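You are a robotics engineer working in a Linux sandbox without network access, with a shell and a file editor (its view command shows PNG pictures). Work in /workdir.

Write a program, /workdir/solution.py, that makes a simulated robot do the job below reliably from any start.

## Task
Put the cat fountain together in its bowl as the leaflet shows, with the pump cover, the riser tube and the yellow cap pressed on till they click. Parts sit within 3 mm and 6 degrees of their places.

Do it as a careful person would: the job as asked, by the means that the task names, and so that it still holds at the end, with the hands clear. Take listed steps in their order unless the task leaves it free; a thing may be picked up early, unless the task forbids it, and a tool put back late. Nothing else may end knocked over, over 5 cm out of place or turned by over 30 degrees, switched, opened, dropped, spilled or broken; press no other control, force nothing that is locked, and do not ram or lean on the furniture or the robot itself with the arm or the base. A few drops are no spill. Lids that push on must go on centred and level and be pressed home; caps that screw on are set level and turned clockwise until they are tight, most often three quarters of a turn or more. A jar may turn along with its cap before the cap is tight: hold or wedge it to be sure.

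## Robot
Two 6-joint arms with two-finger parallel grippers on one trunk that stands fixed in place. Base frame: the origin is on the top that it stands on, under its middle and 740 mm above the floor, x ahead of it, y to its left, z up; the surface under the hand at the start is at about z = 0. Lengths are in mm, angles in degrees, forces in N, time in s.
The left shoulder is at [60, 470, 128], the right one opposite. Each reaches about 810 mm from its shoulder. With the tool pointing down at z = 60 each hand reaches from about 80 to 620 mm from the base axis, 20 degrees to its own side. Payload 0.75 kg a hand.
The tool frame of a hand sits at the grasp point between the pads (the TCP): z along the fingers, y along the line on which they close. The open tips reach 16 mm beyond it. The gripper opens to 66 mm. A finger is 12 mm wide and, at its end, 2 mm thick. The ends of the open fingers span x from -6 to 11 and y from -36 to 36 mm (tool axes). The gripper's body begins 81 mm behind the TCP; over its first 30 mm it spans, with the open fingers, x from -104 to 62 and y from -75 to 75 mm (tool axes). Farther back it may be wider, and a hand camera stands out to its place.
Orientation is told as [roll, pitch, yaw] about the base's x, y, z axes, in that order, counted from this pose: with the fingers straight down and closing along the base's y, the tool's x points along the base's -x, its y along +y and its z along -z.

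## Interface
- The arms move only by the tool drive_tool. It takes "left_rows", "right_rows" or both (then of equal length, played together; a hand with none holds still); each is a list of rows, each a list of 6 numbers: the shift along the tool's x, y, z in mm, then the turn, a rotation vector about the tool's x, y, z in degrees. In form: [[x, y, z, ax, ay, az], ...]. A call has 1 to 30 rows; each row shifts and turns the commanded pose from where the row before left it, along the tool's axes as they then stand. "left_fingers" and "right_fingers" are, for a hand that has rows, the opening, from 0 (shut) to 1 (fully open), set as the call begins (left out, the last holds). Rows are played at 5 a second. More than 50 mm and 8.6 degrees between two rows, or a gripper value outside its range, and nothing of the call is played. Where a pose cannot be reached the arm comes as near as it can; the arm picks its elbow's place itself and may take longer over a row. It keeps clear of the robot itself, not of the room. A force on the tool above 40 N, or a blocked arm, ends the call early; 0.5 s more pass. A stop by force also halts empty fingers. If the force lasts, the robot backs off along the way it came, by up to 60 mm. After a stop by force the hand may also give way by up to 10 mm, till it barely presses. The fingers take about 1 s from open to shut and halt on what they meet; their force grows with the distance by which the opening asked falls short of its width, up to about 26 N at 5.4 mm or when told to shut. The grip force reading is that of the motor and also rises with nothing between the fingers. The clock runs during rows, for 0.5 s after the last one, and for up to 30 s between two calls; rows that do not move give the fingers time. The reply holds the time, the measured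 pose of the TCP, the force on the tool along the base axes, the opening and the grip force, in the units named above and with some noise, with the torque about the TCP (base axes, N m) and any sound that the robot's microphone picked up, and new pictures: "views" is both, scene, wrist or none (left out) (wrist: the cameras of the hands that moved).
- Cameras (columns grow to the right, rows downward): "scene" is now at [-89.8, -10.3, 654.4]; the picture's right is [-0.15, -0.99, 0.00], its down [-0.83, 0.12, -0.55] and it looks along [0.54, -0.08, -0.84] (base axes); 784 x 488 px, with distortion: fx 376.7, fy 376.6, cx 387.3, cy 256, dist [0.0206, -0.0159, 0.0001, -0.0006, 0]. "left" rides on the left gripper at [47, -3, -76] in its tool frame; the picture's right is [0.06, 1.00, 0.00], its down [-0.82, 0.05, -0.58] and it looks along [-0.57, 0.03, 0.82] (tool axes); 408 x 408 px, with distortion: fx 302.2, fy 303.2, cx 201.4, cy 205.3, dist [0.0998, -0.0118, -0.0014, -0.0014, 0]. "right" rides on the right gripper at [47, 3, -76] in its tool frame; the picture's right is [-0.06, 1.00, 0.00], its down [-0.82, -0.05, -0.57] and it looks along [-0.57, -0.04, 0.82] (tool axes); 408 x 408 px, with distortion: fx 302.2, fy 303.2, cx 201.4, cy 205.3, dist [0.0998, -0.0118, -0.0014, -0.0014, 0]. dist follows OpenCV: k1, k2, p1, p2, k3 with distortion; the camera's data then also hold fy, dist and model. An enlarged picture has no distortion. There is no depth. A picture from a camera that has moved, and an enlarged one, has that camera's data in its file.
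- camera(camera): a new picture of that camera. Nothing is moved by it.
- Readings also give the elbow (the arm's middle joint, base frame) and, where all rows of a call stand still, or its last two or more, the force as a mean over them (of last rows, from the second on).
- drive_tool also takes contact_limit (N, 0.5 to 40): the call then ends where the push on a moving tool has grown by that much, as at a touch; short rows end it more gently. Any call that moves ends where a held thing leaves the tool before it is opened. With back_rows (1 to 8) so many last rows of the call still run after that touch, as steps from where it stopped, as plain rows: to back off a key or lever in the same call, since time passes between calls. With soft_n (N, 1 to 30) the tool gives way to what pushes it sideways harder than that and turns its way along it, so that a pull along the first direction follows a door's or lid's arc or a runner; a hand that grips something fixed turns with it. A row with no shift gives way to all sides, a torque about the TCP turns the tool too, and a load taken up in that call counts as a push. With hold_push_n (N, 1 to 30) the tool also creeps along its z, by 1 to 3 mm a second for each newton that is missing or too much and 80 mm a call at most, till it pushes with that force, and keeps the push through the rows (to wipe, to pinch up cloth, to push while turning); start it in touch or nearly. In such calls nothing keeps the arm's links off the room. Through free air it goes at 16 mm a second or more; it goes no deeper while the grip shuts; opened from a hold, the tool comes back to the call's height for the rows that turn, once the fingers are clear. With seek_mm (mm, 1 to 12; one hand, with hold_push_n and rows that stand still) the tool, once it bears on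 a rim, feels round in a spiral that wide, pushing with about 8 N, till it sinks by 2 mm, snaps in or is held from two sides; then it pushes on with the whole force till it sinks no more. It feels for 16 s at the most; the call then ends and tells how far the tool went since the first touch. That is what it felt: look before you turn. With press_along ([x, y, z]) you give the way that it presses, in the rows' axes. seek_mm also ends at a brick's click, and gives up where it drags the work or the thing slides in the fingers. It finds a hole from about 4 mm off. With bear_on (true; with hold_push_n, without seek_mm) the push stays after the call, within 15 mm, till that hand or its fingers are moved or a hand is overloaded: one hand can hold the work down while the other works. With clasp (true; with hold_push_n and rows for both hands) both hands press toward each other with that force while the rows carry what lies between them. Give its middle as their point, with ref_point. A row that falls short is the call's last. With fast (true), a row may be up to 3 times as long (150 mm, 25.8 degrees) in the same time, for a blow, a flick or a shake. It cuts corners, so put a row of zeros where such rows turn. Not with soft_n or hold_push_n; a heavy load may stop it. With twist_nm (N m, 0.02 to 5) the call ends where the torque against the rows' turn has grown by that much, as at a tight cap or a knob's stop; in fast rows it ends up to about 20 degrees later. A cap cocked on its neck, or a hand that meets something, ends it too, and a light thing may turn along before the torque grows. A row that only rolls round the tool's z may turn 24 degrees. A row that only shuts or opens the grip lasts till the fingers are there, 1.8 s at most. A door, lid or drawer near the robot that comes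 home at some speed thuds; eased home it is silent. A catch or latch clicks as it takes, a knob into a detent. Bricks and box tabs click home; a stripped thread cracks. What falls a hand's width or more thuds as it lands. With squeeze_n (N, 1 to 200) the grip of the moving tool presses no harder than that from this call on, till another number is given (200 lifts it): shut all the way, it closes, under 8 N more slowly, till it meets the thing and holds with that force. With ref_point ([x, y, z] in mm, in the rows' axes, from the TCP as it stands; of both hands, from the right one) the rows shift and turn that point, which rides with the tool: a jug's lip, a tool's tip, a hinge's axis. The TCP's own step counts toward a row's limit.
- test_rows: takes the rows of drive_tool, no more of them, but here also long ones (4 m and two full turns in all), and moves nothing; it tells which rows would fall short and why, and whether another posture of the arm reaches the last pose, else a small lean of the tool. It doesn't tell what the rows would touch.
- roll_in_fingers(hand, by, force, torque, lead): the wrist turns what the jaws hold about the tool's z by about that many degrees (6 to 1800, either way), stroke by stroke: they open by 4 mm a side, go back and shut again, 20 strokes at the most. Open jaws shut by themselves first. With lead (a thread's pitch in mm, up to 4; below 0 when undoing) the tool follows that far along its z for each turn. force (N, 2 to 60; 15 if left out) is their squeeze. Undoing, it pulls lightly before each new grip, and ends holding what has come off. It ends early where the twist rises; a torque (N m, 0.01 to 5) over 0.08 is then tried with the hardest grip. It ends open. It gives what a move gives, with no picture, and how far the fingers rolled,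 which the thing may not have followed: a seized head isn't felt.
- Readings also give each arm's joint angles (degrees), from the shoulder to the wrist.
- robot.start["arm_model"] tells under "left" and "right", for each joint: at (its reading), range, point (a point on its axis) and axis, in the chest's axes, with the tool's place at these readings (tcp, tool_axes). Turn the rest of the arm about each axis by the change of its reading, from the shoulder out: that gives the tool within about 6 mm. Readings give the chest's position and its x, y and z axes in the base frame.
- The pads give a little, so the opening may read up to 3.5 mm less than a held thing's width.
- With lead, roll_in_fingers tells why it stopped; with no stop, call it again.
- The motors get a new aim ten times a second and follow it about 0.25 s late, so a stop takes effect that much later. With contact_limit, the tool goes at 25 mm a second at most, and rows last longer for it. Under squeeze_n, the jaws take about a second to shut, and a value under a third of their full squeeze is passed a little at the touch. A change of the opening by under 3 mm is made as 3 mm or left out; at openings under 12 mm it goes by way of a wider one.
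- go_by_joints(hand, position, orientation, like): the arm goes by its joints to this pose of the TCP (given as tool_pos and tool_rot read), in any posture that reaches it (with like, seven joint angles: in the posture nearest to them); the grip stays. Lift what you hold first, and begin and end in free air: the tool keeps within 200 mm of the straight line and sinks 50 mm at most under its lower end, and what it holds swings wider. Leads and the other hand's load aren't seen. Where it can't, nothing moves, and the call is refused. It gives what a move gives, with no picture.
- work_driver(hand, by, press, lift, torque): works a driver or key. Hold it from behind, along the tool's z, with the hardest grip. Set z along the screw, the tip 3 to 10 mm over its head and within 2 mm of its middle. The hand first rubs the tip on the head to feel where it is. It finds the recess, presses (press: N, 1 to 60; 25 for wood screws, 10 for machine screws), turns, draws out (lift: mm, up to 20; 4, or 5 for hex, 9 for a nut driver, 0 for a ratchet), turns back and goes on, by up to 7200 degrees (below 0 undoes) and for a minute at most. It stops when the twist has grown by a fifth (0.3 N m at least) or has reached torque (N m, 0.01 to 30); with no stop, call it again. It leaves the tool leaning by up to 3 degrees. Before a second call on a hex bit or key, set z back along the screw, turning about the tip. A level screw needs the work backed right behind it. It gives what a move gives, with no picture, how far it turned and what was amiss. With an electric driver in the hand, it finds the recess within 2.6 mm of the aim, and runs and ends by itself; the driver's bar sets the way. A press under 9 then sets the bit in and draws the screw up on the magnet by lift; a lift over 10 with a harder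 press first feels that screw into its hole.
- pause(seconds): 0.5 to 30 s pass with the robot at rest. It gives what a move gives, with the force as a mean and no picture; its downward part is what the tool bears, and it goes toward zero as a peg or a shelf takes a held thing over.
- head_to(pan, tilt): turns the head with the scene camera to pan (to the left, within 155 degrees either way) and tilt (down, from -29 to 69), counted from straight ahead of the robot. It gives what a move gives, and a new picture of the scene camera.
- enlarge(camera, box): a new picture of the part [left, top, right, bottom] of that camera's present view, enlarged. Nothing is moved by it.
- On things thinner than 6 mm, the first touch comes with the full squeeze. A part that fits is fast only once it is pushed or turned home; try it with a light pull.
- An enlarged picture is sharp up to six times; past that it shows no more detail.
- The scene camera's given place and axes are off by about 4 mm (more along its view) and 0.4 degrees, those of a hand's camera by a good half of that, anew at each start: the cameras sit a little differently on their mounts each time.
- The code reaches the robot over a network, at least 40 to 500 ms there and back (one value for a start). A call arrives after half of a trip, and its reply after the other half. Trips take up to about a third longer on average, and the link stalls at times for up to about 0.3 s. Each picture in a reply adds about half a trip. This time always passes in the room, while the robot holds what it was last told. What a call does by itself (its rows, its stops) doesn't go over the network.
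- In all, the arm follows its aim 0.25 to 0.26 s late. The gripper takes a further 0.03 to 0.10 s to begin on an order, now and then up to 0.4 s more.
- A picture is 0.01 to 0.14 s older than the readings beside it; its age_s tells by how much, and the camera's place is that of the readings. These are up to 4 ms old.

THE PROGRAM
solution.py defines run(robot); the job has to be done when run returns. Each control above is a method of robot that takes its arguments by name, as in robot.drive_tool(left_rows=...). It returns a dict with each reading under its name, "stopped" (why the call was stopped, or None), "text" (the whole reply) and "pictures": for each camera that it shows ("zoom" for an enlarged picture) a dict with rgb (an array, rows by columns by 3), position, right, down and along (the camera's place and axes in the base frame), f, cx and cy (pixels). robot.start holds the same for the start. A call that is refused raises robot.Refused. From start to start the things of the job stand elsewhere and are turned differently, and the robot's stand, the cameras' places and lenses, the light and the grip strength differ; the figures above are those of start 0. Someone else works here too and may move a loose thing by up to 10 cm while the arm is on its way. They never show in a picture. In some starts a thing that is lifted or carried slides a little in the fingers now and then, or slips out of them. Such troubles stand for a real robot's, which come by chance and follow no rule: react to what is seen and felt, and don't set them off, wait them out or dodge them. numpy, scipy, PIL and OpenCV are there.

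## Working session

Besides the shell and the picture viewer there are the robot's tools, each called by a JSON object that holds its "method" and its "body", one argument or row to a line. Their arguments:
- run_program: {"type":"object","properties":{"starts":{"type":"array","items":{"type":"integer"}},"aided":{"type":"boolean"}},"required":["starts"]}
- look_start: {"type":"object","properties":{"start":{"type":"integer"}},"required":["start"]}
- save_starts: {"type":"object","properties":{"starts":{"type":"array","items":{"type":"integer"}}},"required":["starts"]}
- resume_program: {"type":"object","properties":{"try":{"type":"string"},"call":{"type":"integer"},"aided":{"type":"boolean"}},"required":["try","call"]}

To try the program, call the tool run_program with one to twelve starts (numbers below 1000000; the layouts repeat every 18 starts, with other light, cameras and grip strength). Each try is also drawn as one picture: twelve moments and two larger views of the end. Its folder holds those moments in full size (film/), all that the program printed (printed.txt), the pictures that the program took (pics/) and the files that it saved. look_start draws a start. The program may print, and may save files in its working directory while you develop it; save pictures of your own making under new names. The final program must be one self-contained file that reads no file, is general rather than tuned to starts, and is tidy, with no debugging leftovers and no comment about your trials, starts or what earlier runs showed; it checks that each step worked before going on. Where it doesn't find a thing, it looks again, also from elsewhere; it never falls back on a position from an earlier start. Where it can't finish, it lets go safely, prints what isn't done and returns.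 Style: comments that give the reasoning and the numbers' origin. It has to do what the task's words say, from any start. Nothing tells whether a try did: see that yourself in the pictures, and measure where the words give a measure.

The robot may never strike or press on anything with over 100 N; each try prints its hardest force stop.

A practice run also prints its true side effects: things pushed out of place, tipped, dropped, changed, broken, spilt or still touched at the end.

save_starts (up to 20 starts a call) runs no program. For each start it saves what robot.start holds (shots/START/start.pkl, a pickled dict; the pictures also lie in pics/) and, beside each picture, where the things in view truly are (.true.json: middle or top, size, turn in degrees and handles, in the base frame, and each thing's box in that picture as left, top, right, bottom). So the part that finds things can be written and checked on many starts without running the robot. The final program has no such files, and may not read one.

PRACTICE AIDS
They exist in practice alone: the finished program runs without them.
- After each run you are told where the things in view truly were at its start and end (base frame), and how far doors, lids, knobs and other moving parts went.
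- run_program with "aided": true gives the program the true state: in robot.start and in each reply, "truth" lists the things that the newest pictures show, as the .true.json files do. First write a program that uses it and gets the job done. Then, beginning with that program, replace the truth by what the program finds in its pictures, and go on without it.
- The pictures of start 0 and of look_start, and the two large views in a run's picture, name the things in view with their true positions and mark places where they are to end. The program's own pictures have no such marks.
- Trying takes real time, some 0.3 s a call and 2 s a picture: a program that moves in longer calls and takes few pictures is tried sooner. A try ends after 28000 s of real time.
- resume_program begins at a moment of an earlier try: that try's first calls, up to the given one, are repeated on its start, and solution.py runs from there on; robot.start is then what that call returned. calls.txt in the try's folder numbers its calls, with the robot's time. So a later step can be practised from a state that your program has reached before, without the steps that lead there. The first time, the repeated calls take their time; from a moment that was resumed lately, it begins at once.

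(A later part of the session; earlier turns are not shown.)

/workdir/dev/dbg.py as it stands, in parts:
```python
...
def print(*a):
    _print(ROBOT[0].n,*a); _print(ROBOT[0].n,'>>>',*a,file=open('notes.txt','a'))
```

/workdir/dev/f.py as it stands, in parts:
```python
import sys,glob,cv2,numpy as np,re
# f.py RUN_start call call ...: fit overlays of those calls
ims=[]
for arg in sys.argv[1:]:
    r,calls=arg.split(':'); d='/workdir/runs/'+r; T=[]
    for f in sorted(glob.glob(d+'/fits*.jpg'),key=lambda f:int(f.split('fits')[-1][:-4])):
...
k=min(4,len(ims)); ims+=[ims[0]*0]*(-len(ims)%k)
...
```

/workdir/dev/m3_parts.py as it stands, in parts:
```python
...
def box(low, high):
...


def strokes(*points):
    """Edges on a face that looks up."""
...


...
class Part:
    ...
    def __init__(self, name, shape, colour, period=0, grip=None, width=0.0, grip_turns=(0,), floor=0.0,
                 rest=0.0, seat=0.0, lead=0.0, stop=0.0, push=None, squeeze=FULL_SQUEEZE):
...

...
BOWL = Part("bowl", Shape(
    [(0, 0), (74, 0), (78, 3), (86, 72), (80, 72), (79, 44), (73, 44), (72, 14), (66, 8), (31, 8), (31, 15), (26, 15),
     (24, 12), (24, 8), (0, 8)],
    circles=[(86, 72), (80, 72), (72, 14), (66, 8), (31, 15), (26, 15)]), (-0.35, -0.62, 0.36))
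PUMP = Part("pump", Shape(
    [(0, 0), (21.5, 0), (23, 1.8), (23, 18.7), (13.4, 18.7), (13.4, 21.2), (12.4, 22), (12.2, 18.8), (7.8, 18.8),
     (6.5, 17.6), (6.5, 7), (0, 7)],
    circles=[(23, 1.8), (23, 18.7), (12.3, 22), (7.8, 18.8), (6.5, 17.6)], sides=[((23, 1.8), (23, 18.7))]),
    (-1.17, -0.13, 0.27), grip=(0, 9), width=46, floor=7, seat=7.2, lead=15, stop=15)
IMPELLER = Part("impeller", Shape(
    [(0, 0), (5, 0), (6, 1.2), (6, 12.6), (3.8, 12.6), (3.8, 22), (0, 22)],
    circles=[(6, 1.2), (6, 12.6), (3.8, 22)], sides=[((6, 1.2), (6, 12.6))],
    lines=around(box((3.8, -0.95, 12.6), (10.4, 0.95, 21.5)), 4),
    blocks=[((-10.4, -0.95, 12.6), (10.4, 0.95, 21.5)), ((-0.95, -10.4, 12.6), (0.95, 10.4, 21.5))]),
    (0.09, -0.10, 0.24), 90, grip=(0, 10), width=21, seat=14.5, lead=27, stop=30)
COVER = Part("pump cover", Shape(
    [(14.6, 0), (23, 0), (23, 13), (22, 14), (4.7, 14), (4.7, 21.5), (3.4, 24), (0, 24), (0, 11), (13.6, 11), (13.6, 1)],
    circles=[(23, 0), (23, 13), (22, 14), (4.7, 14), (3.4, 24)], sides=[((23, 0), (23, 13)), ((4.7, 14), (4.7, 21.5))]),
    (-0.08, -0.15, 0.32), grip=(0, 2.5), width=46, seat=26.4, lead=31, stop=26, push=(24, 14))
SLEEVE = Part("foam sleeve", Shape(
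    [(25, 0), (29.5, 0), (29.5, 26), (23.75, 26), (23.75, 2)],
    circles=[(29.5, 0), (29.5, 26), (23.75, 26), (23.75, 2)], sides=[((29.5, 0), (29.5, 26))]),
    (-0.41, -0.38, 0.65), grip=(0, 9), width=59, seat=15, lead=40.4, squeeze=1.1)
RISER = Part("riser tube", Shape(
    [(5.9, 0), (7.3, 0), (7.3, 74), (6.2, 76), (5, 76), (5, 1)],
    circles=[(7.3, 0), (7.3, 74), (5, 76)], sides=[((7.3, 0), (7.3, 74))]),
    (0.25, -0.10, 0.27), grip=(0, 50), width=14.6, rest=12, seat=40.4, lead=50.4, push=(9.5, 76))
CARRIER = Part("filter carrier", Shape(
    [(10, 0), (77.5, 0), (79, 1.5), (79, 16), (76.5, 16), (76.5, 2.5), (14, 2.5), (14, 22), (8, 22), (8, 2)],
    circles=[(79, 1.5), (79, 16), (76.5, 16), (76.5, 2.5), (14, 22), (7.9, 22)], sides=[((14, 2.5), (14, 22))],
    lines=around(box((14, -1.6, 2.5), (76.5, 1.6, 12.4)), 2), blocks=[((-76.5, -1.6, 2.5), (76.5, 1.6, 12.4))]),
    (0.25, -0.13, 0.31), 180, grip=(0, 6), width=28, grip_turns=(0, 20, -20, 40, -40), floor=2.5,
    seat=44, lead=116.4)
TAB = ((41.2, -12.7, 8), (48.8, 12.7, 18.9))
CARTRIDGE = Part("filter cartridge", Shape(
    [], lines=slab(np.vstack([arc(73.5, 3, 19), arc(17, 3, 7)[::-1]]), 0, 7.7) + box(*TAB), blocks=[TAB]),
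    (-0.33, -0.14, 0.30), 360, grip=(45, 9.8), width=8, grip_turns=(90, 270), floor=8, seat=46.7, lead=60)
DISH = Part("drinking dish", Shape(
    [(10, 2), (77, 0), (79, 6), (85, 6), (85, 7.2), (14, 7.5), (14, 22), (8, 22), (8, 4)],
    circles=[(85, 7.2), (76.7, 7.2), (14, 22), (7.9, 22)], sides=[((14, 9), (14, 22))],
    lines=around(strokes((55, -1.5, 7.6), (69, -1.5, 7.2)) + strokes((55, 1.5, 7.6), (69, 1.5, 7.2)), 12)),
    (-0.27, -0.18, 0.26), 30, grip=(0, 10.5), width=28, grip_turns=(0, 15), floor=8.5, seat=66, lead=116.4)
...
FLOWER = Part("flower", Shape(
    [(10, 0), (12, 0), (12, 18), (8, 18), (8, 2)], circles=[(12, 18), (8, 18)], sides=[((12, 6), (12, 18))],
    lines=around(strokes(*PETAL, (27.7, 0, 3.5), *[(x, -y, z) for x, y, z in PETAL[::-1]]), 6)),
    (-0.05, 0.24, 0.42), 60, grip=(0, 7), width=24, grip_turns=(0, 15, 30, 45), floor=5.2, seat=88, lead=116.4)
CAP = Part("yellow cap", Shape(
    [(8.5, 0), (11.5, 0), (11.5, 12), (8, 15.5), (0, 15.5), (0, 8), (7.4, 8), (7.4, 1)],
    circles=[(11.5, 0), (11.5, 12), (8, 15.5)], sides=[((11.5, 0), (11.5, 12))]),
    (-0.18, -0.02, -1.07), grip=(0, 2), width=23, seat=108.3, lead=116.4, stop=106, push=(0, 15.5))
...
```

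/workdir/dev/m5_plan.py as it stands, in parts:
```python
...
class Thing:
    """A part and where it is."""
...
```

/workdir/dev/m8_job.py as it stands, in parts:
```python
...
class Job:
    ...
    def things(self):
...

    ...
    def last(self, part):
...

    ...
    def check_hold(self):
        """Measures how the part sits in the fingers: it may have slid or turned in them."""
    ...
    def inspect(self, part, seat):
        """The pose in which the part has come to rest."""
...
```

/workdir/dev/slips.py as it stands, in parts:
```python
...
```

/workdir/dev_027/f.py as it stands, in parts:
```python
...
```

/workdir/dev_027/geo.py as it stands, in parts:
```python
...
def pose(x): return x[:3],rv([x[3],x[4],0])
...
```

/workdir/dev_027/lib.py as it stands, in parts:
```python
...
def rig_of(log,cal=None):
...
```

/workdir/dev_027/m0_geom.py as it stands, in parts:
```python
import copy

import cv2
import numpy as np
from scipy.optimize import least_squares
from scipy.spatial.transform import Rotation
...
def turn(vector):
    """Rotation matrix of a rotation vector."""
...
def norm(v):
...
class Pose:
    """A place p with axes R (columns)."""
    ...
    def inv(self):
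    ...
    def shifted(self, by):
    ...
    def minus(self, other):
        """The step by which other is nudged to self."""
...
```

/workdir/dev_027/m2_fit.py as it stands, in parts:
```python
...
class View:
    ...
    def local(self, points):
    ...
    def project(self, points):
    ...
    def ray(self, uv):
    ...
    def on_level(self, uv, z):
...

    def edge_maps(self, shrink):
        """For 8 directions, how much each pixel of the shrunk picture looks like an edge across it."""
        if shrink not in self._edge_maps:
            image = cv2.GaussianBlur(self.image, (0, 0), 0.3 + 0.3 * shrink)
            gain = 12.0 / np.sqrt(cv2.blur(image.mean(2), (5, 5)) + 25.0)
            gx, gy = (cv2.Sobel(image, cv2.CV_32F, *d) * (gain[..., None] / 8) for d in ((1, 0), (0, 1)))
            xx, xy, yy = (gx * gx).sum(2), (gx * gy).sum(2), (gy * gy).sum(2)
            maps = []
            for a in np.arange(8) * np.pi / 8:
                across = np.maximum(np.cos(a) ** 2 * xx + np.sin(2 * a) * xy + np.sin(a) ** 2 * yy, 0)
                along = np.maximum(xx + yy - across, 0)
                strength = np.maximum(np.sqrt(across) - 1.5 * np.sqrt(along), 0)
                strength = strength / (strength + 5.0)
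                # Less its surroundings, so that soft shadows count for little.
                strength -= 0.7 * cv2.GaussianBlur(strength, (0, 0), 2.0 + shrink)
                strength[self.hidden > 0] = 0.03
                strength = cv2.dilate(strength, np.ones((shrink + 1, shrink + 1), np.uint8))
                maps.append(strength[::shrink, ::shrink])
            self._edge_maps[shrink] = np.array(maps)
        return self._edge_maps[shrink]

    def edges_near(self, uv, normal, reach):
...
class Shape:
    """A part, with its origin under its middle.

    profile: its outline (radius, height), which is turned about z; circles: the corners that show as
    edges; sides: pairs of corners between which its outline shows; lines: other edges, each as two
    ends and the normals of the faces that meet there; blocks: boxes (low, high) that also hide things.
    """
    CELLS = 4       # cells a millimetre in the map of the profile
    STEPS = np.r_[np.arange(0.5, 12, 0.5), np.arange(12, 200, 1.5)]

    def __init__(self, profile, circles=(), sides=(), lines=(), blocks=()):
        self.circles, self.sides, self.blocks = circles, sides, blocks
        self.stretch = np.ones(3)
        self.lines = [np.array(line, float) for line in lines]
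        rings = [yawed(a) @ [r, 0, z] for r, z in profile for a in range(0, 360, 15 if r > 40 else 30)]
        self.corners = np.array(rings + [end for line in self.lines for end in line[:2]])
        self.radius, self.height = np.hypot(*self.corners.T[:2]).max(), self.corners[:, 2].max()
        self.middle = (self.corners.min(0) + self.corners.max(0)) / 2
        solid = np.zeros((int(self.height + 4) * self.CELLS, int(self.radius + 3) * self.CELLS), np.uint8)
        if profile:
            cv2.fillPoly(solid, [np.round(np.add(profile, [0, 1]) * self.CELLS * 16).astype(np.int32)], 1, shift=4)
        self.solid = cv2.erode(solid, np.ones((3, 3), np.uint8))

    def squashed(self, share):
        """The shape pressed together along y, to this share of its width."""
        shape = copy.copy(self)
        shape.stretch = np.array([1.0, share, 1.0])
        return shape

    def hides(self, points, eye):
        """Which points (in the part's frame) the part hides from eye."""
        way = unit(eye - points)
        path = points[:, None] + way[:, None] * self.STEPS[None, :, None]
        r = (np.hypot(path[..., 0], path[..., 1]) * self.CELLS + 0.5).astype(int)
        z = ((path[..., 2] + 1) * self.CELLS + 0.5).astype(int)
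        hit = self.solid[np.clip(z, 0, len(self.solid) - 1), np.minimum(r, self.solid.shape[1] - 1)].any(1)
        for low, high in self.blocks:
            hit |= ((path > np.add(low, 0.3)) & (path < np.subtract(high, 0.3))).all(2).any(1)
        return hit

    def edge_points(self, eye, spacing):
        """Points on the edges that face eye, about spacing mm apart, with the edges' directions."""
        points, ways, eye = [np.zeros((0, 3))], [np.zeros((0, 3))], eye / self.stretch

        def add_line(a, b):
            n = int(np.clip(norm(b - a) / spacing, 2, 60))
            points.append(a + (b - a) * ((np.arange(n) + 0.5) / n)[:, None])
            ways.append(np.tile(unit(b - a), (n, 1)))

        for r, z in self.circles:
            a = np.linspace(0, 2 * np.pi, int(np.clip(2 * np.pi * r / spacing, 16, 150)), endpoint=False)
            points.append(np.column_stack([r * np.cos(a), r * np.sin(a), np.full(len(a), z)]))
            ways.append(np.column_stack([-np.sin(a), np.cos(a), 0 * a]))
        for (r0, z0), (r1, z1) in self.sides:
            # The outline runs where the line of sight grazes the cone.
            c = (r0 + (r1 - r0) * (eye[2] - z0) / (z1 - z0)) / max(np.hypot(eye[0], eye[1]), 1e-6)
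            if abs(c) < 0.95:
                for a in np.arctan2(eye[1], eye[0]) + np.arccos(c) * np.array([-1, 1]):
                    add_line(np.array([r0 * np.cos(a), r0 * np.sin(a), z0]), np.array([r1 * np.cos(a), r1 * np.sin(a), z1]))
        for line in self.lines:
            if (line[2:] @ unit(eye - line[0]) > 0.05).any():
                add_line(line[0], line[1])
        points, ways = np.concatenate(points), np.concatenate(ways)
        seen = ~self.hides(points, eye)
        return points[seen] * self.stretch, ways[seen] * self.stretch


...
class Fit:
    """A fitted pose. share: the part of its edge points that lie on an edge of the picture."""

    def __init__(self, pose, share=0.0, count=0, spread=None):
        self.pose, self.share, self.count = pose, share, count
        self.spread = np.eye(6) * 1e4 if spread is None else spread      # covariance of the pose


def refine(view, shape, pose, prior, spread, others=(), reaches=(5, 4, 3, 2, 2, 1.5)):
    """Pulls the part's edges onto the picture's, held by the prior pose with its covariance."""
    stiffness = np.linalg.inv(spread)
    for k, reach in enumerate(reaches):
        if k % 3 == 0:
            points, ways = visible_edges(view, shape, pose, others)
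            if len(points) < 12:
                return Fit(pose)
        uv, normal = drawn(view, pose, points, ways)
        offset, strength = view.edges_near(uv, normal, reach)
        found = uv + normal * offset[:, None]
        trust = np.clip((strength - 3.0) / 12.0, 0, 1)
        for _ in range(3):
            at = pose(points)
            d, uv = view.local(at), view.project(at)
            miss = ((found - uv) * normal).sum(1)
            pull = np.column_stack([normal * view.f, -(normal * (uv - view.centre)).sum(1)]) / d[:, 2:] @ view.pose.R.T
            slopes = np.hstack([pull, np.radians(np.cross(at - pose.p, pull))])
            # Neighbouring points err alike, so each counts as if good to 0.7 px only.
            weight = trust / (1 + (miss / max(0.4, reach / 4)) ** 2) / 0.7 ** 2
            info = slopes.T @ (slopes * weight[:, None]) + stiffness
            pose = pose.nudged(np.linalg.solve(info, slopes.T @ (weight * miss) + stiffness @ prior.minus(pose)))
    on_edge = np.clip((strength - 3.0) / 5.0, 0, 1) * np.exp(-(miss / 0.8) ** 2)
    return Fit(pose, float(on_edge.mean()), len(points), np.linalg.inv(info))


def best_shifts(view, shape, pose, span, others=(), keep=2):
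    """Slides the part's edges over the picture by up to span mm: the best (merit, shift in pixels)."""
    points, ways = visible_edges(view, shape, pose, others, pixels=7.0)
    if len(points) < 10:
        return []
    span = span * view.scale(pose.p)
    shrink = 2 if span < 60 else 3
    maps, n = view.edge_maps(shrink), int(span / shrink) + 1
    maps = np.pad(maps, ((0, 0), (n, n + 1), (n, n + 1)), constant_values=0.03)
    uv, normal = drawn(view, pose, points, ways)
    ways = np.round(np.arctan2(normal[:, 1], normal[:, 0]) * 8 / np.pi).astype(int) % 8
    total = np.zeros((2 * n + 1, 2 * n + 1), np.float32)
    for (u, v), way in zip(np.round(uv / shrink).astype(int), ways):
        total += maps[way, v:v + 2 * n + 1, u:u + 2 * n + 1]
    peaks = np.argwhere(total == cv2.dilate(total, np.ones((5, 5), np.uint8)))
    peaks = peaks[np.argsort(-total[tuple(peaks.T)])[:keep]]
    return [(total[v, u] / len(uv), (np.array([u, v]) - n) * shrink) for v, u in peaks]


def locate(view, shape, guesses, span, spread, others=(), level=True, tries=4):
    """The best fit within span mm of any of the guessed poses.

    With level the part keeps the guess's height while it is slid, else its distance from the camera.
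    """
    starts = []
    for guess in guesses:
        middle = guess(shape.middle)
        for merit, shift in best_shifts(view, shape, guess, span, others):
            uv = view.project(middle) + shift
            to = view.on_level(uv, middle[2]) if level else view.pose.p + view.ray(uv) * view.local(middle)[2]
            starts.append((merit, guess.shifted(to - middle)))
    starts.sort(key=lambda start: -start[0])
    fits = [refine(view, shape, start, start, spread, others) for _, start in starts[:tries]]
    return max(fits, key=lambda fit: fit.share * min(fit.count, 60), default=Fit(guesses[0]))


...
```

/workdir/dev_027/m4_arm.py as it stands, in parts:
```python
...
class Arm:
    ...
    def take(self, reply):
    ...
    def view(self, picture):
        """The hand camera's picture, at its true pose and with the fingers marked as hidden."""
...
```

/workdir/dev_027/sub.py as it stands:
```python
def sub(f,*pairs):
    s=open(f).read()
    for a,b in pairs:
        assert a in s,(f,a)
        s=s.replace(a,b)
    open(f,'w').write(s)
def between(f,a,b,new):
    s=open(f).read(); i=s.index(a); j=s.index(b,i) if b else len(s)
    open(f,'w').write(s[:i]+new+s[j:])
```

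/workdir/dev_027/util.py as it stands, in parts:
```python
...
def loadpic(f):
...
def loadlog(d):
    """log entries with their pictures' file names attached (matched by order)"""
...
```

View /workdir/runs/028_start50/film.png

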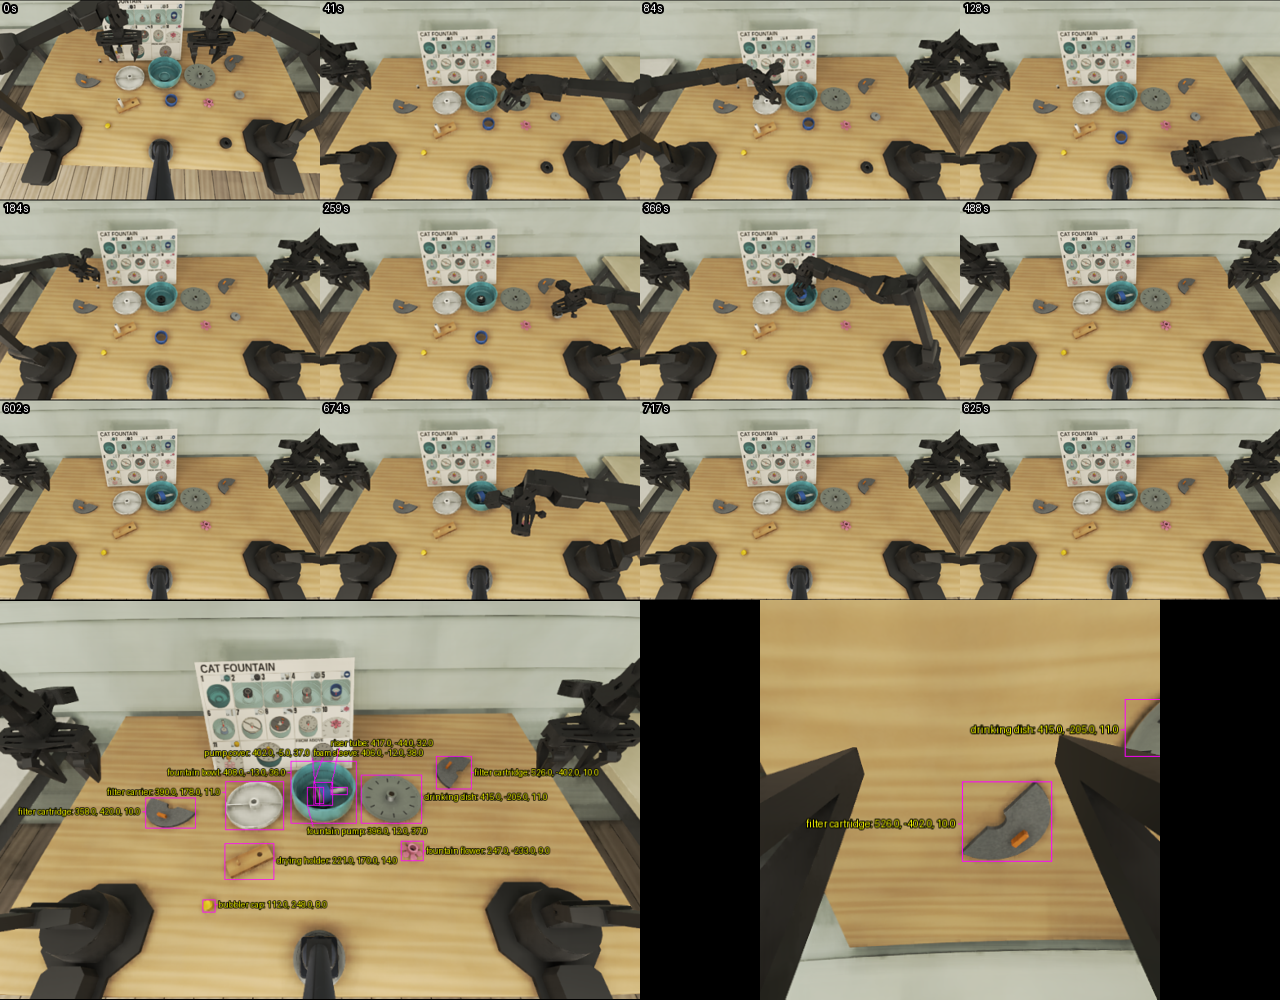

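```bash
cd /workdir/runs; for d in 028_start*; do echo -n "$d: "; awk '/ push /{printf " | %s c%s", $3,$4} / press /{f=$3; s=$0; sub(/.*\[/,"[",s)} / inspect /{ if(f) printf " %s %s%s", $3,f,s; f=0}' $d/notes.txt; echo; done;  n(){ echo "== $1"; grep -v -E 'confirm|leaflet' 028_start$1/notes.txt | awk -v a=$2 -v b=$3 '$1>a && $1<b' | cut -c1-120; }; n 48 195 240; n 48 385 433; n 52 275 319
```

```text
028_start44:  | left c8 pump 19[ 1.8 -2.8 21.3] | left c16 riser 12[ 0.4 -0.3 14.1]
028_start46:  | right c0 pump 12[ 1.4 1.9 16. ] | right c0 riser 12[ 0.7 1. 14. ] | right c1 yellow 19[ 0.9 0.7 21.5]
028_start47:  | right c0 pump 19[ 1.1 1.2 21.7] | right c0 riser 19[ 1.2 2.4 22.1] | right c0 yellow 12[ 0.5 1. 15.9]
028_start48:  | right c0 pump 12[ 0. 0.2 15.5] | right c0 riser 19[ 0.4 0.7 20.7] | right c0 yellow 12[ 0.6 1.2 15.5]
028_start49: 
028_start50:  | right c11 pump 19[ 3.6 5.6 18.2] | right c19 riser 36[ 0.1 10.3 18.1]
028_start51:  | right c0 pump 12[ 0.9 1.7 12.6] | right c0 riser 19[ 0.2 0.3 19.4]
028_start52:  | right c0 pump 12[ 0.2 0.1 14.7] | right c0 riser 19[ 1. 1.2 22.4] | right c0 yellow 19[ 1.9 1.9 22.4]
028_start53:  | right c0 pump 19[ 1.2 1.9 21.5] | right c0 riser 12[ 0.4 1. 15.5] | right c0 yellow 19[ 0.8 0.9 22.6]
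028_start54:  | right c0 pump 19[ 0.2 2. 20.7] | right c0 riser 19[ 1.7 3.1 21.8] | right c0 yellow 12[-1.2 -0.7 14.7]
028_start55:  | right c0 pump 19[ 0.9 1.6 21.7] | right c8 riser 12[-0.7 -1.1 14.6] | right c9 yellow 19[ 0.2 1.3 21. ]
028_start56:  | right c0 pump 19[ 0.8 1.6 19.6] | right c0 riser 12[-0. 0.6 15.6] | right c0 yellow 19[ 0.8 1.5 21. ]
== 48
199 rim 0.86/85 d[ 0.1 -0. -0. 0. 0. 0. ]
202 hold foam sleeve 0.88/338 d[ 0.4 -0.7 -0.2 -0.3 -0. 0. ]
204 lined up 0.2 [-0.2 -0.2 -0.1 -0.1 0. -0.1]
208 inspect foam sleeve 0.76/330 d[-1.2 0.1 13.1 8.8 7.3 0.1]
208 >>> The foam sleeve is not seated; it is put in again.
211 pick foam sleeve 0.92/244 d[ 1. 0.4 -0. 1.4 -1.5 -0. ]
213 pick foam sleeve 0.94/276 d[-0.3 -0. 0.3 0. -0.3 -0. ]
228 grip [ 1.8 -3.1 11.5] 57.7 59
230 hold foam sleeve 0.38/392 d[ -2.5 1.4 -11.1 -6.7 -5.7 -0.2]
234 rim 0.87/153 d[ 0. 0. 0. 0. 0. -0.]
237 hold foam sleeve 0.44/380 d[-0.5 -0.2 -7.8 -0.5 1.1 0. ]
237 >>> Trouble: the foam sleeve sits too badly in the fingers
== 48
386 hold filter carrier 0.56/181 d[ 0.1 -0.3 -0.3 -0.1 -0.1 -0.2]
400 lined up 1.2 [ 0.9 0.4 -0.5 0.4 -0.2 0.1]
401 down 62.4 [ 0.5 -0.1 71.9 -1. -0.4 0.1] [ 0.4 -0.6 4.7]
404 hold filter carrier 0.57/180 d[ 0. -0.1 -0.2 -0.2 0.2 -0.2]
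413 lined up 0.5 [ 0.5 0.2 -0.9 0.3 0.2 0.1]
414 down 62.4 [ 1. 0.1 71.9 -1. -0.6 0. ] [-1.2 0.3 3.9]
417 hold filter carrier 0.57/181 d[ 0.3 -0.2 -0.1 -0.2 -0.1 -0. ]
431 lined up 0.7 [ 1. 0.9 -0.6 0.6 0. 0.1]
432 down 62.4 [ 0.3 0.8 71.7 -0.8 -0.4 0.1] [0.1 0.7 3.7]
432 >>> Trouble: the filter carrier does not go in
== 52
278 hold filter carrier 0.58/185 d[ 0. 0.3 0. -0. -0.2 -0.1]
282 lined up 0.3 [ 0.7 -0.1 -1.6 -0.3 0.3 0. ]
283 down 62.4 [ 2.6 2. 71. 0.7 -0.9 -0.1] [0. 1. 6.9]
286 hold filter carrier 0.58/186 d[ 0.2 0. -0.1 0.1 -0. 0.1]
300 lined up 1.7 [-0.5 1.1 -1.8 -0.3 0.8 0. ]
301 down 62.4 [ 1.9 2.7 70.7 0.8 -0.9 -0. ] [0.5 0.8 5.9]
304 hold filter carrier 0.57/187 d[ 0.1 0.1 -0.2 0.1 -0.1 0.3]
306 lined up 0.4 [-0.2 -0.1 -2.1 -0.5 0.6 -0.3]
307 down 62.4 [ 2. 3. 70.9 0.8 -0.8 0.3] [-0.3 -0.9 7.5]
310 hold filter carrier 0.56/185 d[-0. -0.2 -0.1 -0.1 -0.1 -0.1]
317 lined up 0.6 [ 0.6 -0.2 -0.8 -0.5 0.2 0. ]
318 down 62.4 [ 1.5 2.5 70.7 0.9 -0.8 -0. ] [0.3 0.1 6.3]
318 >>> Trouble: the filter carrier does not go in
```

```bash
cd /workdir/runs; n(){ echo "== $1"; grep -v -E 'confirm|leaflet' 028_start$1/notes.txt | awk -v a=$2 -v b=$3 '$1>a && $1<b' | grep -E 'sight|inspect|PLAN|pick|grip|Trou|lined|down|hold'| cut -c1-120; }; n 48 340 384; n 48 433 500 | head -12; n 52 240 277; n 52 319 380 | head -12;  n 54 320 373; n 56 372 392
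```

```text
== 48
350 inspect riser tube 0.81/235 d[ 0. -0.4 -1. 0. 0. 0. ]
350 PLAN filter carrier left 19 30
356 sight bowl 0.91/229 d[-0.1 -0.1 -0.1 -0. -0.1 -0. ]
357 sight riser tube 0.76/149 d[-0.4 1. 1.4 -0.9 -0.3 0. ]
360 pick filter carrier 0.62/398 d[-2. 1.3 2.3 1. -0.4 1.9]
362 pick filter carrier 0.49/291 d[-0.9 -0.2 0.1 -0.3 1. -0.4]
365 grip [-1. 0.5 -1.6] 26.6 28
367 hold filter carrier 0.58/183 d[ 1.4 -2.6 -1.8 -0.3 0.2 1. ]
375 hold filter carrier 0.58/183 d[ 0.1 -0.2 -0.4 0. -0.2 -0. ]
382 lined up 0.5 [-0.3 -0.1 -2.1 0.6 -0.1 -0.1]
383 down 62.4 [-0.1 -0.1 69.3 -0.6 -0.4 -0.1] [ 0.7 -1.6 2.3]
== 48
437 hold filter carrier 0.61/181 d[-0.7 0.4 0.2 -0. 0.1 -0.1]
452 PLAN filter carrier right 12 20
456 sight bowl 0.87/264 d[ 0.7 -0.6 0.1 -0.1 -0.1 0. ]
457 sight riser tube 0.81/193 d[ 0.2 -1.2 1.3 1.1 0.1 -0. ]
460 pick filter carrier 0.70/393 d[ 0.5 2.6 -0.2 -0.2 0.2 -1.6]
462 pick filter carrier 0.63/313 d[-0.3 -0.2 0.6 -0.5 -0.1 0. ]
466 grip [0.2 0.8 0.1] 26.6 28
468 hold filter carrier 0.65/202 d[ 0.5 0.1 -0.3 0.2 -0. 0.7]
476 hold filter carrier 0.64/200 d[-0.2 -0.5 0. -0.1 0. -0.1]
483 lined up 0.2 [-0.4 0.7 -2. -0.4 0.3 0.2]
484 down 62.4 [-0.5 -0.7 60.8 -0.1 0.1 0.1] [ 1.2 1.5 -0.4]
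== 52
242 inspect riser tube 0.80/236 d[ 0.4 -0.4 -0.4 0.6 0.1 0. ]
253 inspect riser tube 0.79/237 d[-0.1 0.2 -1. 0. 0. -0. ]
253 PLAN filter carrier right 22 30
257 sight bowl 0.92/220 d[ 0.1 -0.6 -0.2 -0.1 -0.1 -0. ]
258 sight riser tube 0.71/144 d[-0.2 -0.5 1.1 0. -0.1 0. ]
261 pick filter carrier 0.68/387 d[ 3.7 -1.2 -0.6 -0.2 0.2 -3.2]
263 pick filter carrier 0.50/285 d[-0.5 -0.3 0.6 0. -0.3 -0.2]
268 grip [-0. 1. 0.8] 26.8 28
270 hold filter carrier 0.60/185 d[ 2.3 2.1 -1.5 0.1 -1.1 0. ]
== 52
323 hold filter carrier 0.52/189 d[-2.7 -3.1 -2.7 -1.3 -0.1 1.3]
339 PLAN filter carrier right 0 0
343 sight bowl 0.84/346 d[ 0.2 0.4 0.3 0. -0.2 0. ]
344 sight riser tube 0.79/233 d[ 1.1 1.2 0.2 -0. 0.1 0. ]
347 pick filter carrier 0.76/366 d[ 6.8 3.9 -0.7 -0.1 0.1 -0.8]
349 pick filter carrier 0.81/273 d[-0.4 -0.1 0.6 -0.2 0.1 0. ]
353 grip [ 0.1 -0.2 0. ] 27.3 28
355 hold filter carrier 0.80/206 d[-0.1 0.4 -0.2 0.1 0.2 -0.1]
363 hold filter carrier 0.76/206 d[-0. 0.1 0.1 -0.1 0.1 0. ]
370 lined up 0.5 [ 0.6 0. -3.1 -0.6 0.4 -0.1]
371 down 62.4 [-0.7 -1. 60.7 -0.3 0.2 0.2] [-0.8 -0.4 -0.5]
== 54
321 down -2.0 [ 0.4 -0.3 -0.2 0. -0.2 0.1] [ 1.5 -2.9 -0.3]
325 inspect filter carrier 0.53/202 d[-0.2 0.5 -0.3 0.1 -0.1 22.6]
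325 PLAN filter cartridge left 21 30
329 sight bowl 0.84/106 d[-0.1 -0. -0.4 -0. 0.2 -0. ]
330 sight filter carrier 0.50/169 d[ -0.4 0. -0.5 0.1 0.7 -75.3]
333 pick filter cartridge 0.81/163 d[-2. -1.4 4.8 -0.2 -0.3 -0.2]
335 pick filter cartridge 0.66/156 d[ 0.2 -0.1 0.4 -0.2 -0. -0.1]
339 grip [0.1 0.4 0.9] 6.7 8
341 hold filter cartridge 0.75/77 d[-0.5 0.3 0.7 0.3 0.2 -0.6]
349 hold filter cartridge 0.68/77 d[-0.5 0.5 3. -0.2 2.3 -0.5]
349 >>> Trouble: the filter cartridge sits too badly in the fingers
355 hold filter cartridge 0.68/73 d[-1.1 -0.4 -0.7 0.4 0.7 0.4]
371 PLAN filter cartridge right 14 15
372 >>> Trouble: the bowl is not where it was
== 56
376 grip [ 1.2 -0.3 0.7] 6.8 8
378 hold filter cartridge 0.68/86 d[-0.6 0.3 0.7 1.1 0.1 0.1]
387 hold filter cartridge 0.67/85 d[-0.3 -0.3 0.3 -0.1 0.9 0.2]
```

```bash
cd /workdir/dev; python3 f.py 028_start48:357,362,375,386 028_start52:258,263,278,323 028_start54:325,330 028_start49:107,104 028_start51:365,366,396,421
```

```text
(no output)
```

View /workdir/pics/a.png

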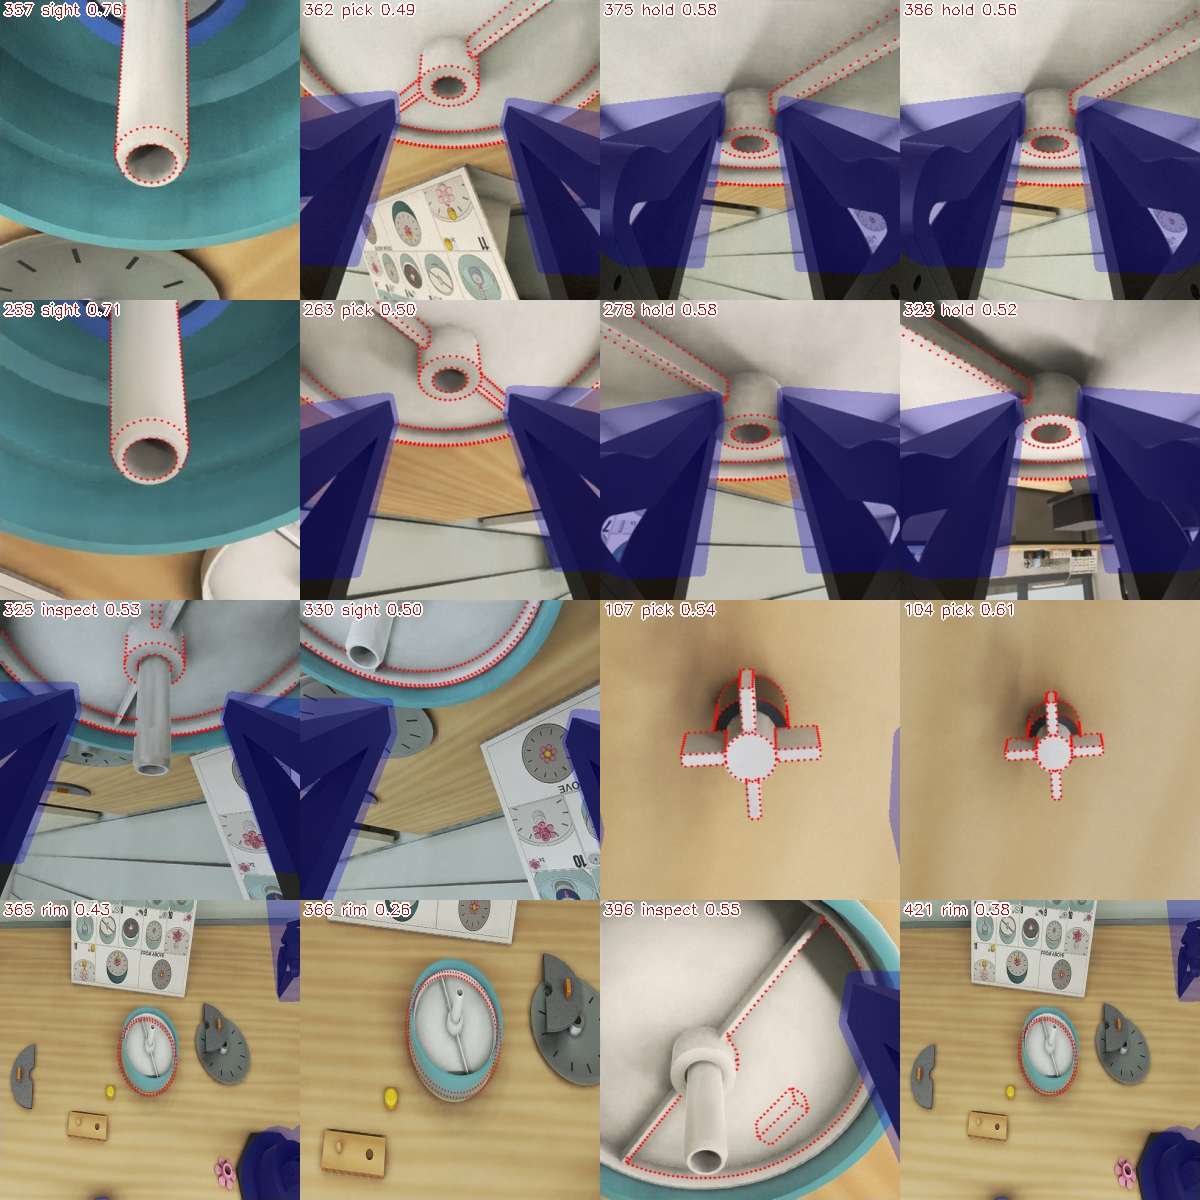

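```bash
cd /workdir/runs; python3 ../dev/slips.py 028; n(){ echo "== $1"; grep -v -E 'confirm|leaflet' 028_start$1/notes.txt | awk -v a=$2 -v b=$3 '$1>a && $1<b' | grep -E 'PLAN|RELAY|grip|Trou|hold'| cut -c1-110; }; n 48 555 670; n 52 430 560; for d in 027* 028*; do echo -n "$d "; awk '/ hold /{ s=$0; sub(/.*d\[ */,"",s); split(s,a," "); if (a[3]<-2.5) printf "%s:%s(%s) ", $1,$3,a[3]}' $d/notes.txt; echo; done
```

```text
028_start48 592 drive_tool 931.7 stopped in row 6 (right hand): the held thing left the tool; the commanded  [400.4, -331.5, 50.9] None
028_start48 622 drive_tool 974.2 stopped in row 7 (right hand): the held thing left the tool; the commanded  [383.5, -227.9, 123.5] None
028_start51 359 drive_tool 639.6 stopped in row 15 (right hand): the held thing left the tool; the commanded [384.9, -341.8, 126.4] None
028_start52 461 drive_tool 770.3 stopped in row 5 (right hand): the held thing left the tool; the commanded  [118.6, -96.7, 66.3] None
028_start52 526 drive_tool 865.8 stopped in row 6 (right hand): the held thing left the tool; the commanded  [361.4, -322.5, 51.5] None
== 48
562 hold filter cartridge 0.69/73 d[-0.3 -0.2 0.4 0. 0.2 -0.1]
574 PLAN drinking dish right 1 0
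591 grip [ 1. 0.4 -1.1] 27.2 28
592 >>> Trouble: the right arm was stopped: stopped in row 6 (right hand): the held thing left the tool; the c
604 PLAN drinking dish right 1 0
618 grip [ 0. 0.1 -0.5] 27.2 28
620 hold drinking dish 0.84/126 d[ 1.5 0.3 -1.1 -0.6 -0.4 0.2]
622 >>> Trouble: the right arm was stopped: stopped in row 7 (right hand): the held thing left the tool; the c
634 PLAN drinking dish right 1 0
648 grip [0.2 0.5 0.1] 27.2 28
650 hold drinking dish 0.82/127 d[ 1.4 0.1 -0.8 -0.3 -0.7 0.2]
658 hold drinking dish 0.77/132 d[-1.6 -1.3 2.1 -0.2 0.7 -0.3]
669 PLAN flower right 1 0
== 52
432 hold filter cartridge 0.75/73 d[ 0.1 0.1 1.1 0.4 0.2 -0.5]
436 hold filter cartridge 0.71/74 d[ 0.1 -0.3 0.3 0. -0.2 0.1]
443 PLAN filter cartridge right 3 5
458 grip [-0.5 0.5 0.1] 6.8 8
460 hold filter cartridge 0.69/81 d[-0.2 -0.3 0.4 0.5 0.6 -0.1]
461 >>> Trouble: the right arm was stopped: stopped in row 5 (right hand): the held thing left the tool; the c
475 PLAN filter cartridge right 3 5
490 grip [-0.3 -1.2 -0.2] 6.8 8
492 hold filter cartridge 0.74/73 d[-0.3 0.1 0.2 0.2 0.1 -0.2]
500 hold filter cartridge 0.70/72 d[ 0.2 -0.5 -6.5 -1.4 -0.1 -0.3]
508 PLAN drinking dish right 0 0
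525 grip [ 0.1 -0.6 -0.9] 27.3 28
526 >>> Trouble: the right arm was stopped: stopped in row 6 (right hand): the held thing left the tool; the c
538 PLAN drinking dish right 0 0
552 grip [0.2 0. 0. ] 27.3 28
554 hold drinking dish 0.79/125 d[ 0.7 -0. -1.1 0.1 -0.7 0.5]
027_start36 
027_start37 
027_start38 
027_start40 
027_start41 124:impeller(-5.6) 224:foam(-5.6) 
027_start42 
027_start43 291:filter(-4.) 369:filter(-3.7) 
027_start44 
027_start45 255:filter(-2.7) 
027_start46 
028_start44 
028_start46 383:filter(-7.9) 
028_start47 
028_start48 230:foam(-11.1) 237:foam(-7.8) 
028_start49 
028_start50 
028_start51 
028_start52 188:foam(-4.1) 323:filter(-2.7) 500:filter(-6.5) 
028_start53 
028_start54 
028_start55 
028_start56 311:filter(-4.6) 
```

```bash
cd /workdir/dev; cat > /tmp/p.py <<'E'
from sub import *
sub('m2_fit.py',
("""    ends and the normals of the faces that meet there; blocks: boxes (low, high) that also hide things.
""","""    ends and the normals of the faces that meet there; blocks: boxes (low, high) that also hide things;
    marks: tells by radius and height which edges set it apart from the many other circles in the bowl.
"""),
("lines=(), blocks=()):\n        self.circles, self.sides, self.blocks = circles, sides, blocks\n        self.stretch = np.ones(3)\n",
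 "lines=(), blocks=(), marks=lambda r, z: r < 0):\n        self.circles, self.sides, self.blocks, self.marks = circles, sides, blocks, marks\n"),
("points, ways, eye = [np.zeros((0, 3))], [np.zeros((0, 3))], eye / self.stretch","points, ways = [np.zeros((0, 3))], [np.zeros((0, 3))]"),
("return points[seen] * self.stretch, ways[seen] * self.stretch","return points[seen], ways[seen]"),
("""            if len(points) < 12:
                return Fit(pose)
""","""            if len(points) < 12:
                return Fit(pose)
            marked, weights = shape.weigh(points)
"""),
("trust = np.clip((strength - 3.0) / 12.0, 0, 1)","trust = weights * np.clip((strength - 3.0) / 12.0, 0, 1)"),
("""    return Fit(pose, float(on_edge.mean()), len(points), np.linalg.inv(info))
""","""    # Marks and other edges must both be there; a group of few points tells little.
    shares = [(on_edge[group].sum() + 4 * on_edge.mean()) / (group.sum() + 4) for group in (marked, ~marked)]
    return Fit(pose, float(np.sqrt(np.prod(shares))), len(points))
"""),
("""    def __init__(self, pose, share=0.0, count=0, spread=None):
        self.pose, self.share, self.count = pose, share, count
        self.spread = np.eye(6) * 1e4 if spread is None else spread      # covariance of the pose
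""","""    def __init__(self, pose, share=0.0, count=0):
        self.pose, self.share, self.count = pose, share, count
"""),
("""    for (u, v), way in zip(np.round(uv / shrink).astype(int), ways):
        total += maps[way, v:v + 2 * n + 1, u:u + 2 * n + 1]
""","""    weights = shape.weigh(points)[1]
    for (u, v), way, weight in zip(np.round(uv / shrink).astype(int), ways, (weights / weights.sum()).tolist()):
        total += weight * maps[way, v:v + 2 * n + 1, u:u + 2 * n + 1]
"""),
("(total[v, u] / len(uv), ","(total[v, u], "),
("""    maps = np.pad(maps, ((0, 0), (n, n + 1), (n, n + 1)), constant_values=0.03)
""",""),
("    maps, n = view.edge_maps(shrink), int(span / shrink) + 1\n","    n = int(span / shrink) + 1\n    maps = view.edge_maps(shrink, n + 1)\n"),
("maps[way, v:v + 2 * n + 1, u:u + 2 * n + 1]","maps[way, v + 1:v + 2 * n + 2, u + 1:u + 2 * n + 2]"),
("    def edge_maps(self, shrink):","    def edge_maps(self, shrink, border):"),
("""        return self._edge_maps[shrink]
""","""        if (shrink, border) not in self._edge_maps:
            self._edge_maps[shrink, border] = np.pad(self._edge_maps[shrink], ((0, 0), (border,) * 2, (border,) * 2), constant_values=0.03)
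        return self._edge_maps[shrink, border]
"""),
("others=(), keep=2):","others, keep):"))
between('m2_fit.py',"    def squashed(","    def hides(",'''    def weigh(self, points):
        """Which edge points are marks, and weights by which these count as much as all the rest."""
        marked = self.marks(np.hypot(points[:, 0], points[:, 1]), points[:, 2])
        return marked, np.where(marked, np.clip((~marked).sum() / (marked.sum() + 5), 1, 4), 1.0)

''')
between('m2_fit.py',"def locate(",None,'''def locate(view, shape, guesses, span, spread, others=(), level=True, tries=4, expected=None):
    """The best fit within span mm of any of the guessed poses.

    With level the part keeps the guess's height while it is slid, else its distance from the camera.
    A fit away from the expected pose has to be clearly better than one near it.
    """
    starts = []
    for guess in guesses:
        middle = guess(shape.middle)
        for merit, shift in best_shifts(view, shape, guess, span, others, max(2, tries // len(guesses))):
            uv = view.project(middle) + shift
            to = view.on_level(uv, middle[2]) if level else view.pose.p + view.ray(uv) * view.local(middle)[2]
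            starts.append((merit, guess.shifted(to - middle)))
    starts = [start for _, start in sorted(starts, key=lambda start: -start[0])[:tries]] + [expected or guesses[0]]
    fits = [refine(view, shape, start, start, spread, others) for start in starts]
    for fit in fits:
        step = fit.pose.minus(expected or fit.pose)
        surprise = (norm(step[:3]) + shape.radius * np.radians(norm(step[3:]))) / span
        fit.merit = fit.share * min(fit.count / 60, 1) - min(0.04 * surprise, 0.12)
    return max(fits, key=lambda fit: fit.merit)


def spread_of(across, up, tilt, spin, axes=np.eye(3)):
    """A pose's covariance from its standard deviations; tilt and spin are about the part's own axes."""
    return block_diag(np.diag([across, across, up]) ** 2, axes @ np.diag([tilt, tilt, spin]) ** 2 @ axes.T)


''')
sub('m2_fit.py',("        self.pose, self.share, self.count = pose, share, count\n","        self.pose, self.share, self.count, self.merit = pose, share, count, 0.0\n"))
sub('m0_geom.py',("import copy\n\n",""),("from scipy.optimize","from scipy.linalg import block_diag\nfrom scipy.optimize"))
sub('m3_parts.py',
("circles=[(23, 1.8), (23, 18.7), (12.3, 22), (7.8, 18.8), (6.5, 17.6)], sides=[((23, 1.8), (23, 18.7))]),",
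 "circles=[(23, 1.8), (23, 18.7), (12.3, 22), (7.8, 18.8), (6.5, 17.6)], sides=[((23, 1.8), (23, 18.7))],\n    marks=lambda r, z: r < 14),"),
("sides=[((23, 0), (23, 13)), ((4.7, 14), (4.7, 21.5))]),","sides=[((23, 0), (23, 13)), ((4.7, 14), (4.7, 21.5))],\n    marks=lambda r, z: r < 6),"),
("blocks=[((-76.5, -1.6, 2.5), (76.5, 1.6, 12.4))]),","blocks=[((-76.5, -1.6, 2.5), (76.5, 1.6, 12.4))],\n    marks=lambda r, z: (r > 15) & (r < 76)),"),
("box(*TAB), blocks=[TAB]),","box(*TAB), blocks=[TAB],\n    marks=lambda r, z: z > 7.9),"),
("strokes((55, 1.5, 7.6), (69, 1.5, 7.2)), 12)),","strokes((55, 1.5, 7.6), (69, 1.5, 7.2)), 12),\n    marks=lambda r, z: r < 70),"),
("PETAL[::-1]]), 6)),","PETAL[::-1]]), 6),\n    marks=lambda r, z: r < 12.1),"))
E
PYTHONPATH=. python3 /tmp/p.py; cat > rp.py <<'E'
# replays the measurements of runs with the present code: rp.py [-k kind,part] run...
from lib import *
import lib,sys,re,time
ALL=[BOWL,PUMP,IMPELLER,COVER,SLEEVE,RISER,CARRIER,CARTRIDGE,DISH,FLOWER,CAP]; BY={p.name:p for p in ALL}
def cases(run):
    log=loadlog(run); V,cal=pickle.load(open('/workdir/runs/'+run+'/views.pkl','rb')); rig=rig_of(log,cal)
    D={}
    for l in open('/workdir/runs/'+run+'/notes.txt'):
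        m=re.match(r'(\d+) (\w+) .*?\d\.\d\d/\d+ d\[(.*?)\]',l)
        if m: D[int(m[1]),m[2]]=np.array(m[3].split(),float)
    prev=None
    for n,kind,name,cp,cR,fp,fR,share,built in V:
        if kind not in ('pick','hold','sight','inspect'): continue
        j=n
        while 'left_tool_pos' not in log[j][2]: j-=1
        arm=[a for a in rig.arms if a.hand==log[n][1]['camera']][0]; arm.take(dict(log[j][2],pictures={}))
        d=D[n,kind]; fit=Pose(fp,fR); ref=Pose(fp-d[:3],turn(-d[3:])@fR)
        def look(points=None,margin=0,arm=arm,n=n,cp=cp,cR=cR):
            v=arm.view(loadpic(log[n][2]['pictures']['zoom']['file'])); v.pose=Pose(cp,cR); return v
        arm.look=look
        job=Job.__new__(Job); job.rig=rig; job.arm=arm; job.built=[Thing(BY[a],Pose(p,R)) for a,p,R in built]; job.loose=[]
        yield n,kind,BY[name],job,ref,fit,share,(kind=='pick' and prev!='pick')
        prev=kind
def redo(kind,part,job,ref,first):
    out=[]; lib.note=lambda *a:out.extend(x for x in a if isinstance(x,Fit))
    try:
        if kind=='pick': job.sight_loose(Thing(part,ref),14 if first else 4)
        elif kind=='hold': job.held=Thing(part,job.arm.pose.inv()@ref); job.check_hold()
        elif kind=='inspect': job.inspect(part,ref)
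        else:
            t=job.last(part); t.pose=ref
            job.sight_frame(t) if part in (BOWL,DISH) else job.sight_under(t)
    except Trouble: pass
    return out[0]
if __name__=='__main__':
    S={}; args=sys.argv[1:]; only=args.pop(0)[1:].split(',') if args[0][0]=='-' else None
    for run in args:
        for n,kind,part,job,ref,old,share,first in cases(run):
            if only and not any(o in part.name for o in only): continue
            f=redo(kind,part,job,ref,first); S.setdefault((part.name,kind),[]).append((share,f.share))
            if norm(f.pose(part.shape.middle)-old(part.shape.middle))>1.5 or norm(f.pose.minus(old)[3:])>2.5 or f.share<0.42:
                print(run,n,kind,part.name,'%.2f'%share,old.minus(ref).round(1),'-> %.2f'%f.share,f.pose.minus(ref).round(1))
    for k,v in sorted(S.items()):
        v=np.array(v); print(*k,len(v),np.percentile(v[:,0],[10,50]).round(2),np.percentile(v[:,1],[10,50]).round(2),end=' | ')
E
```

```text
(no output)
```

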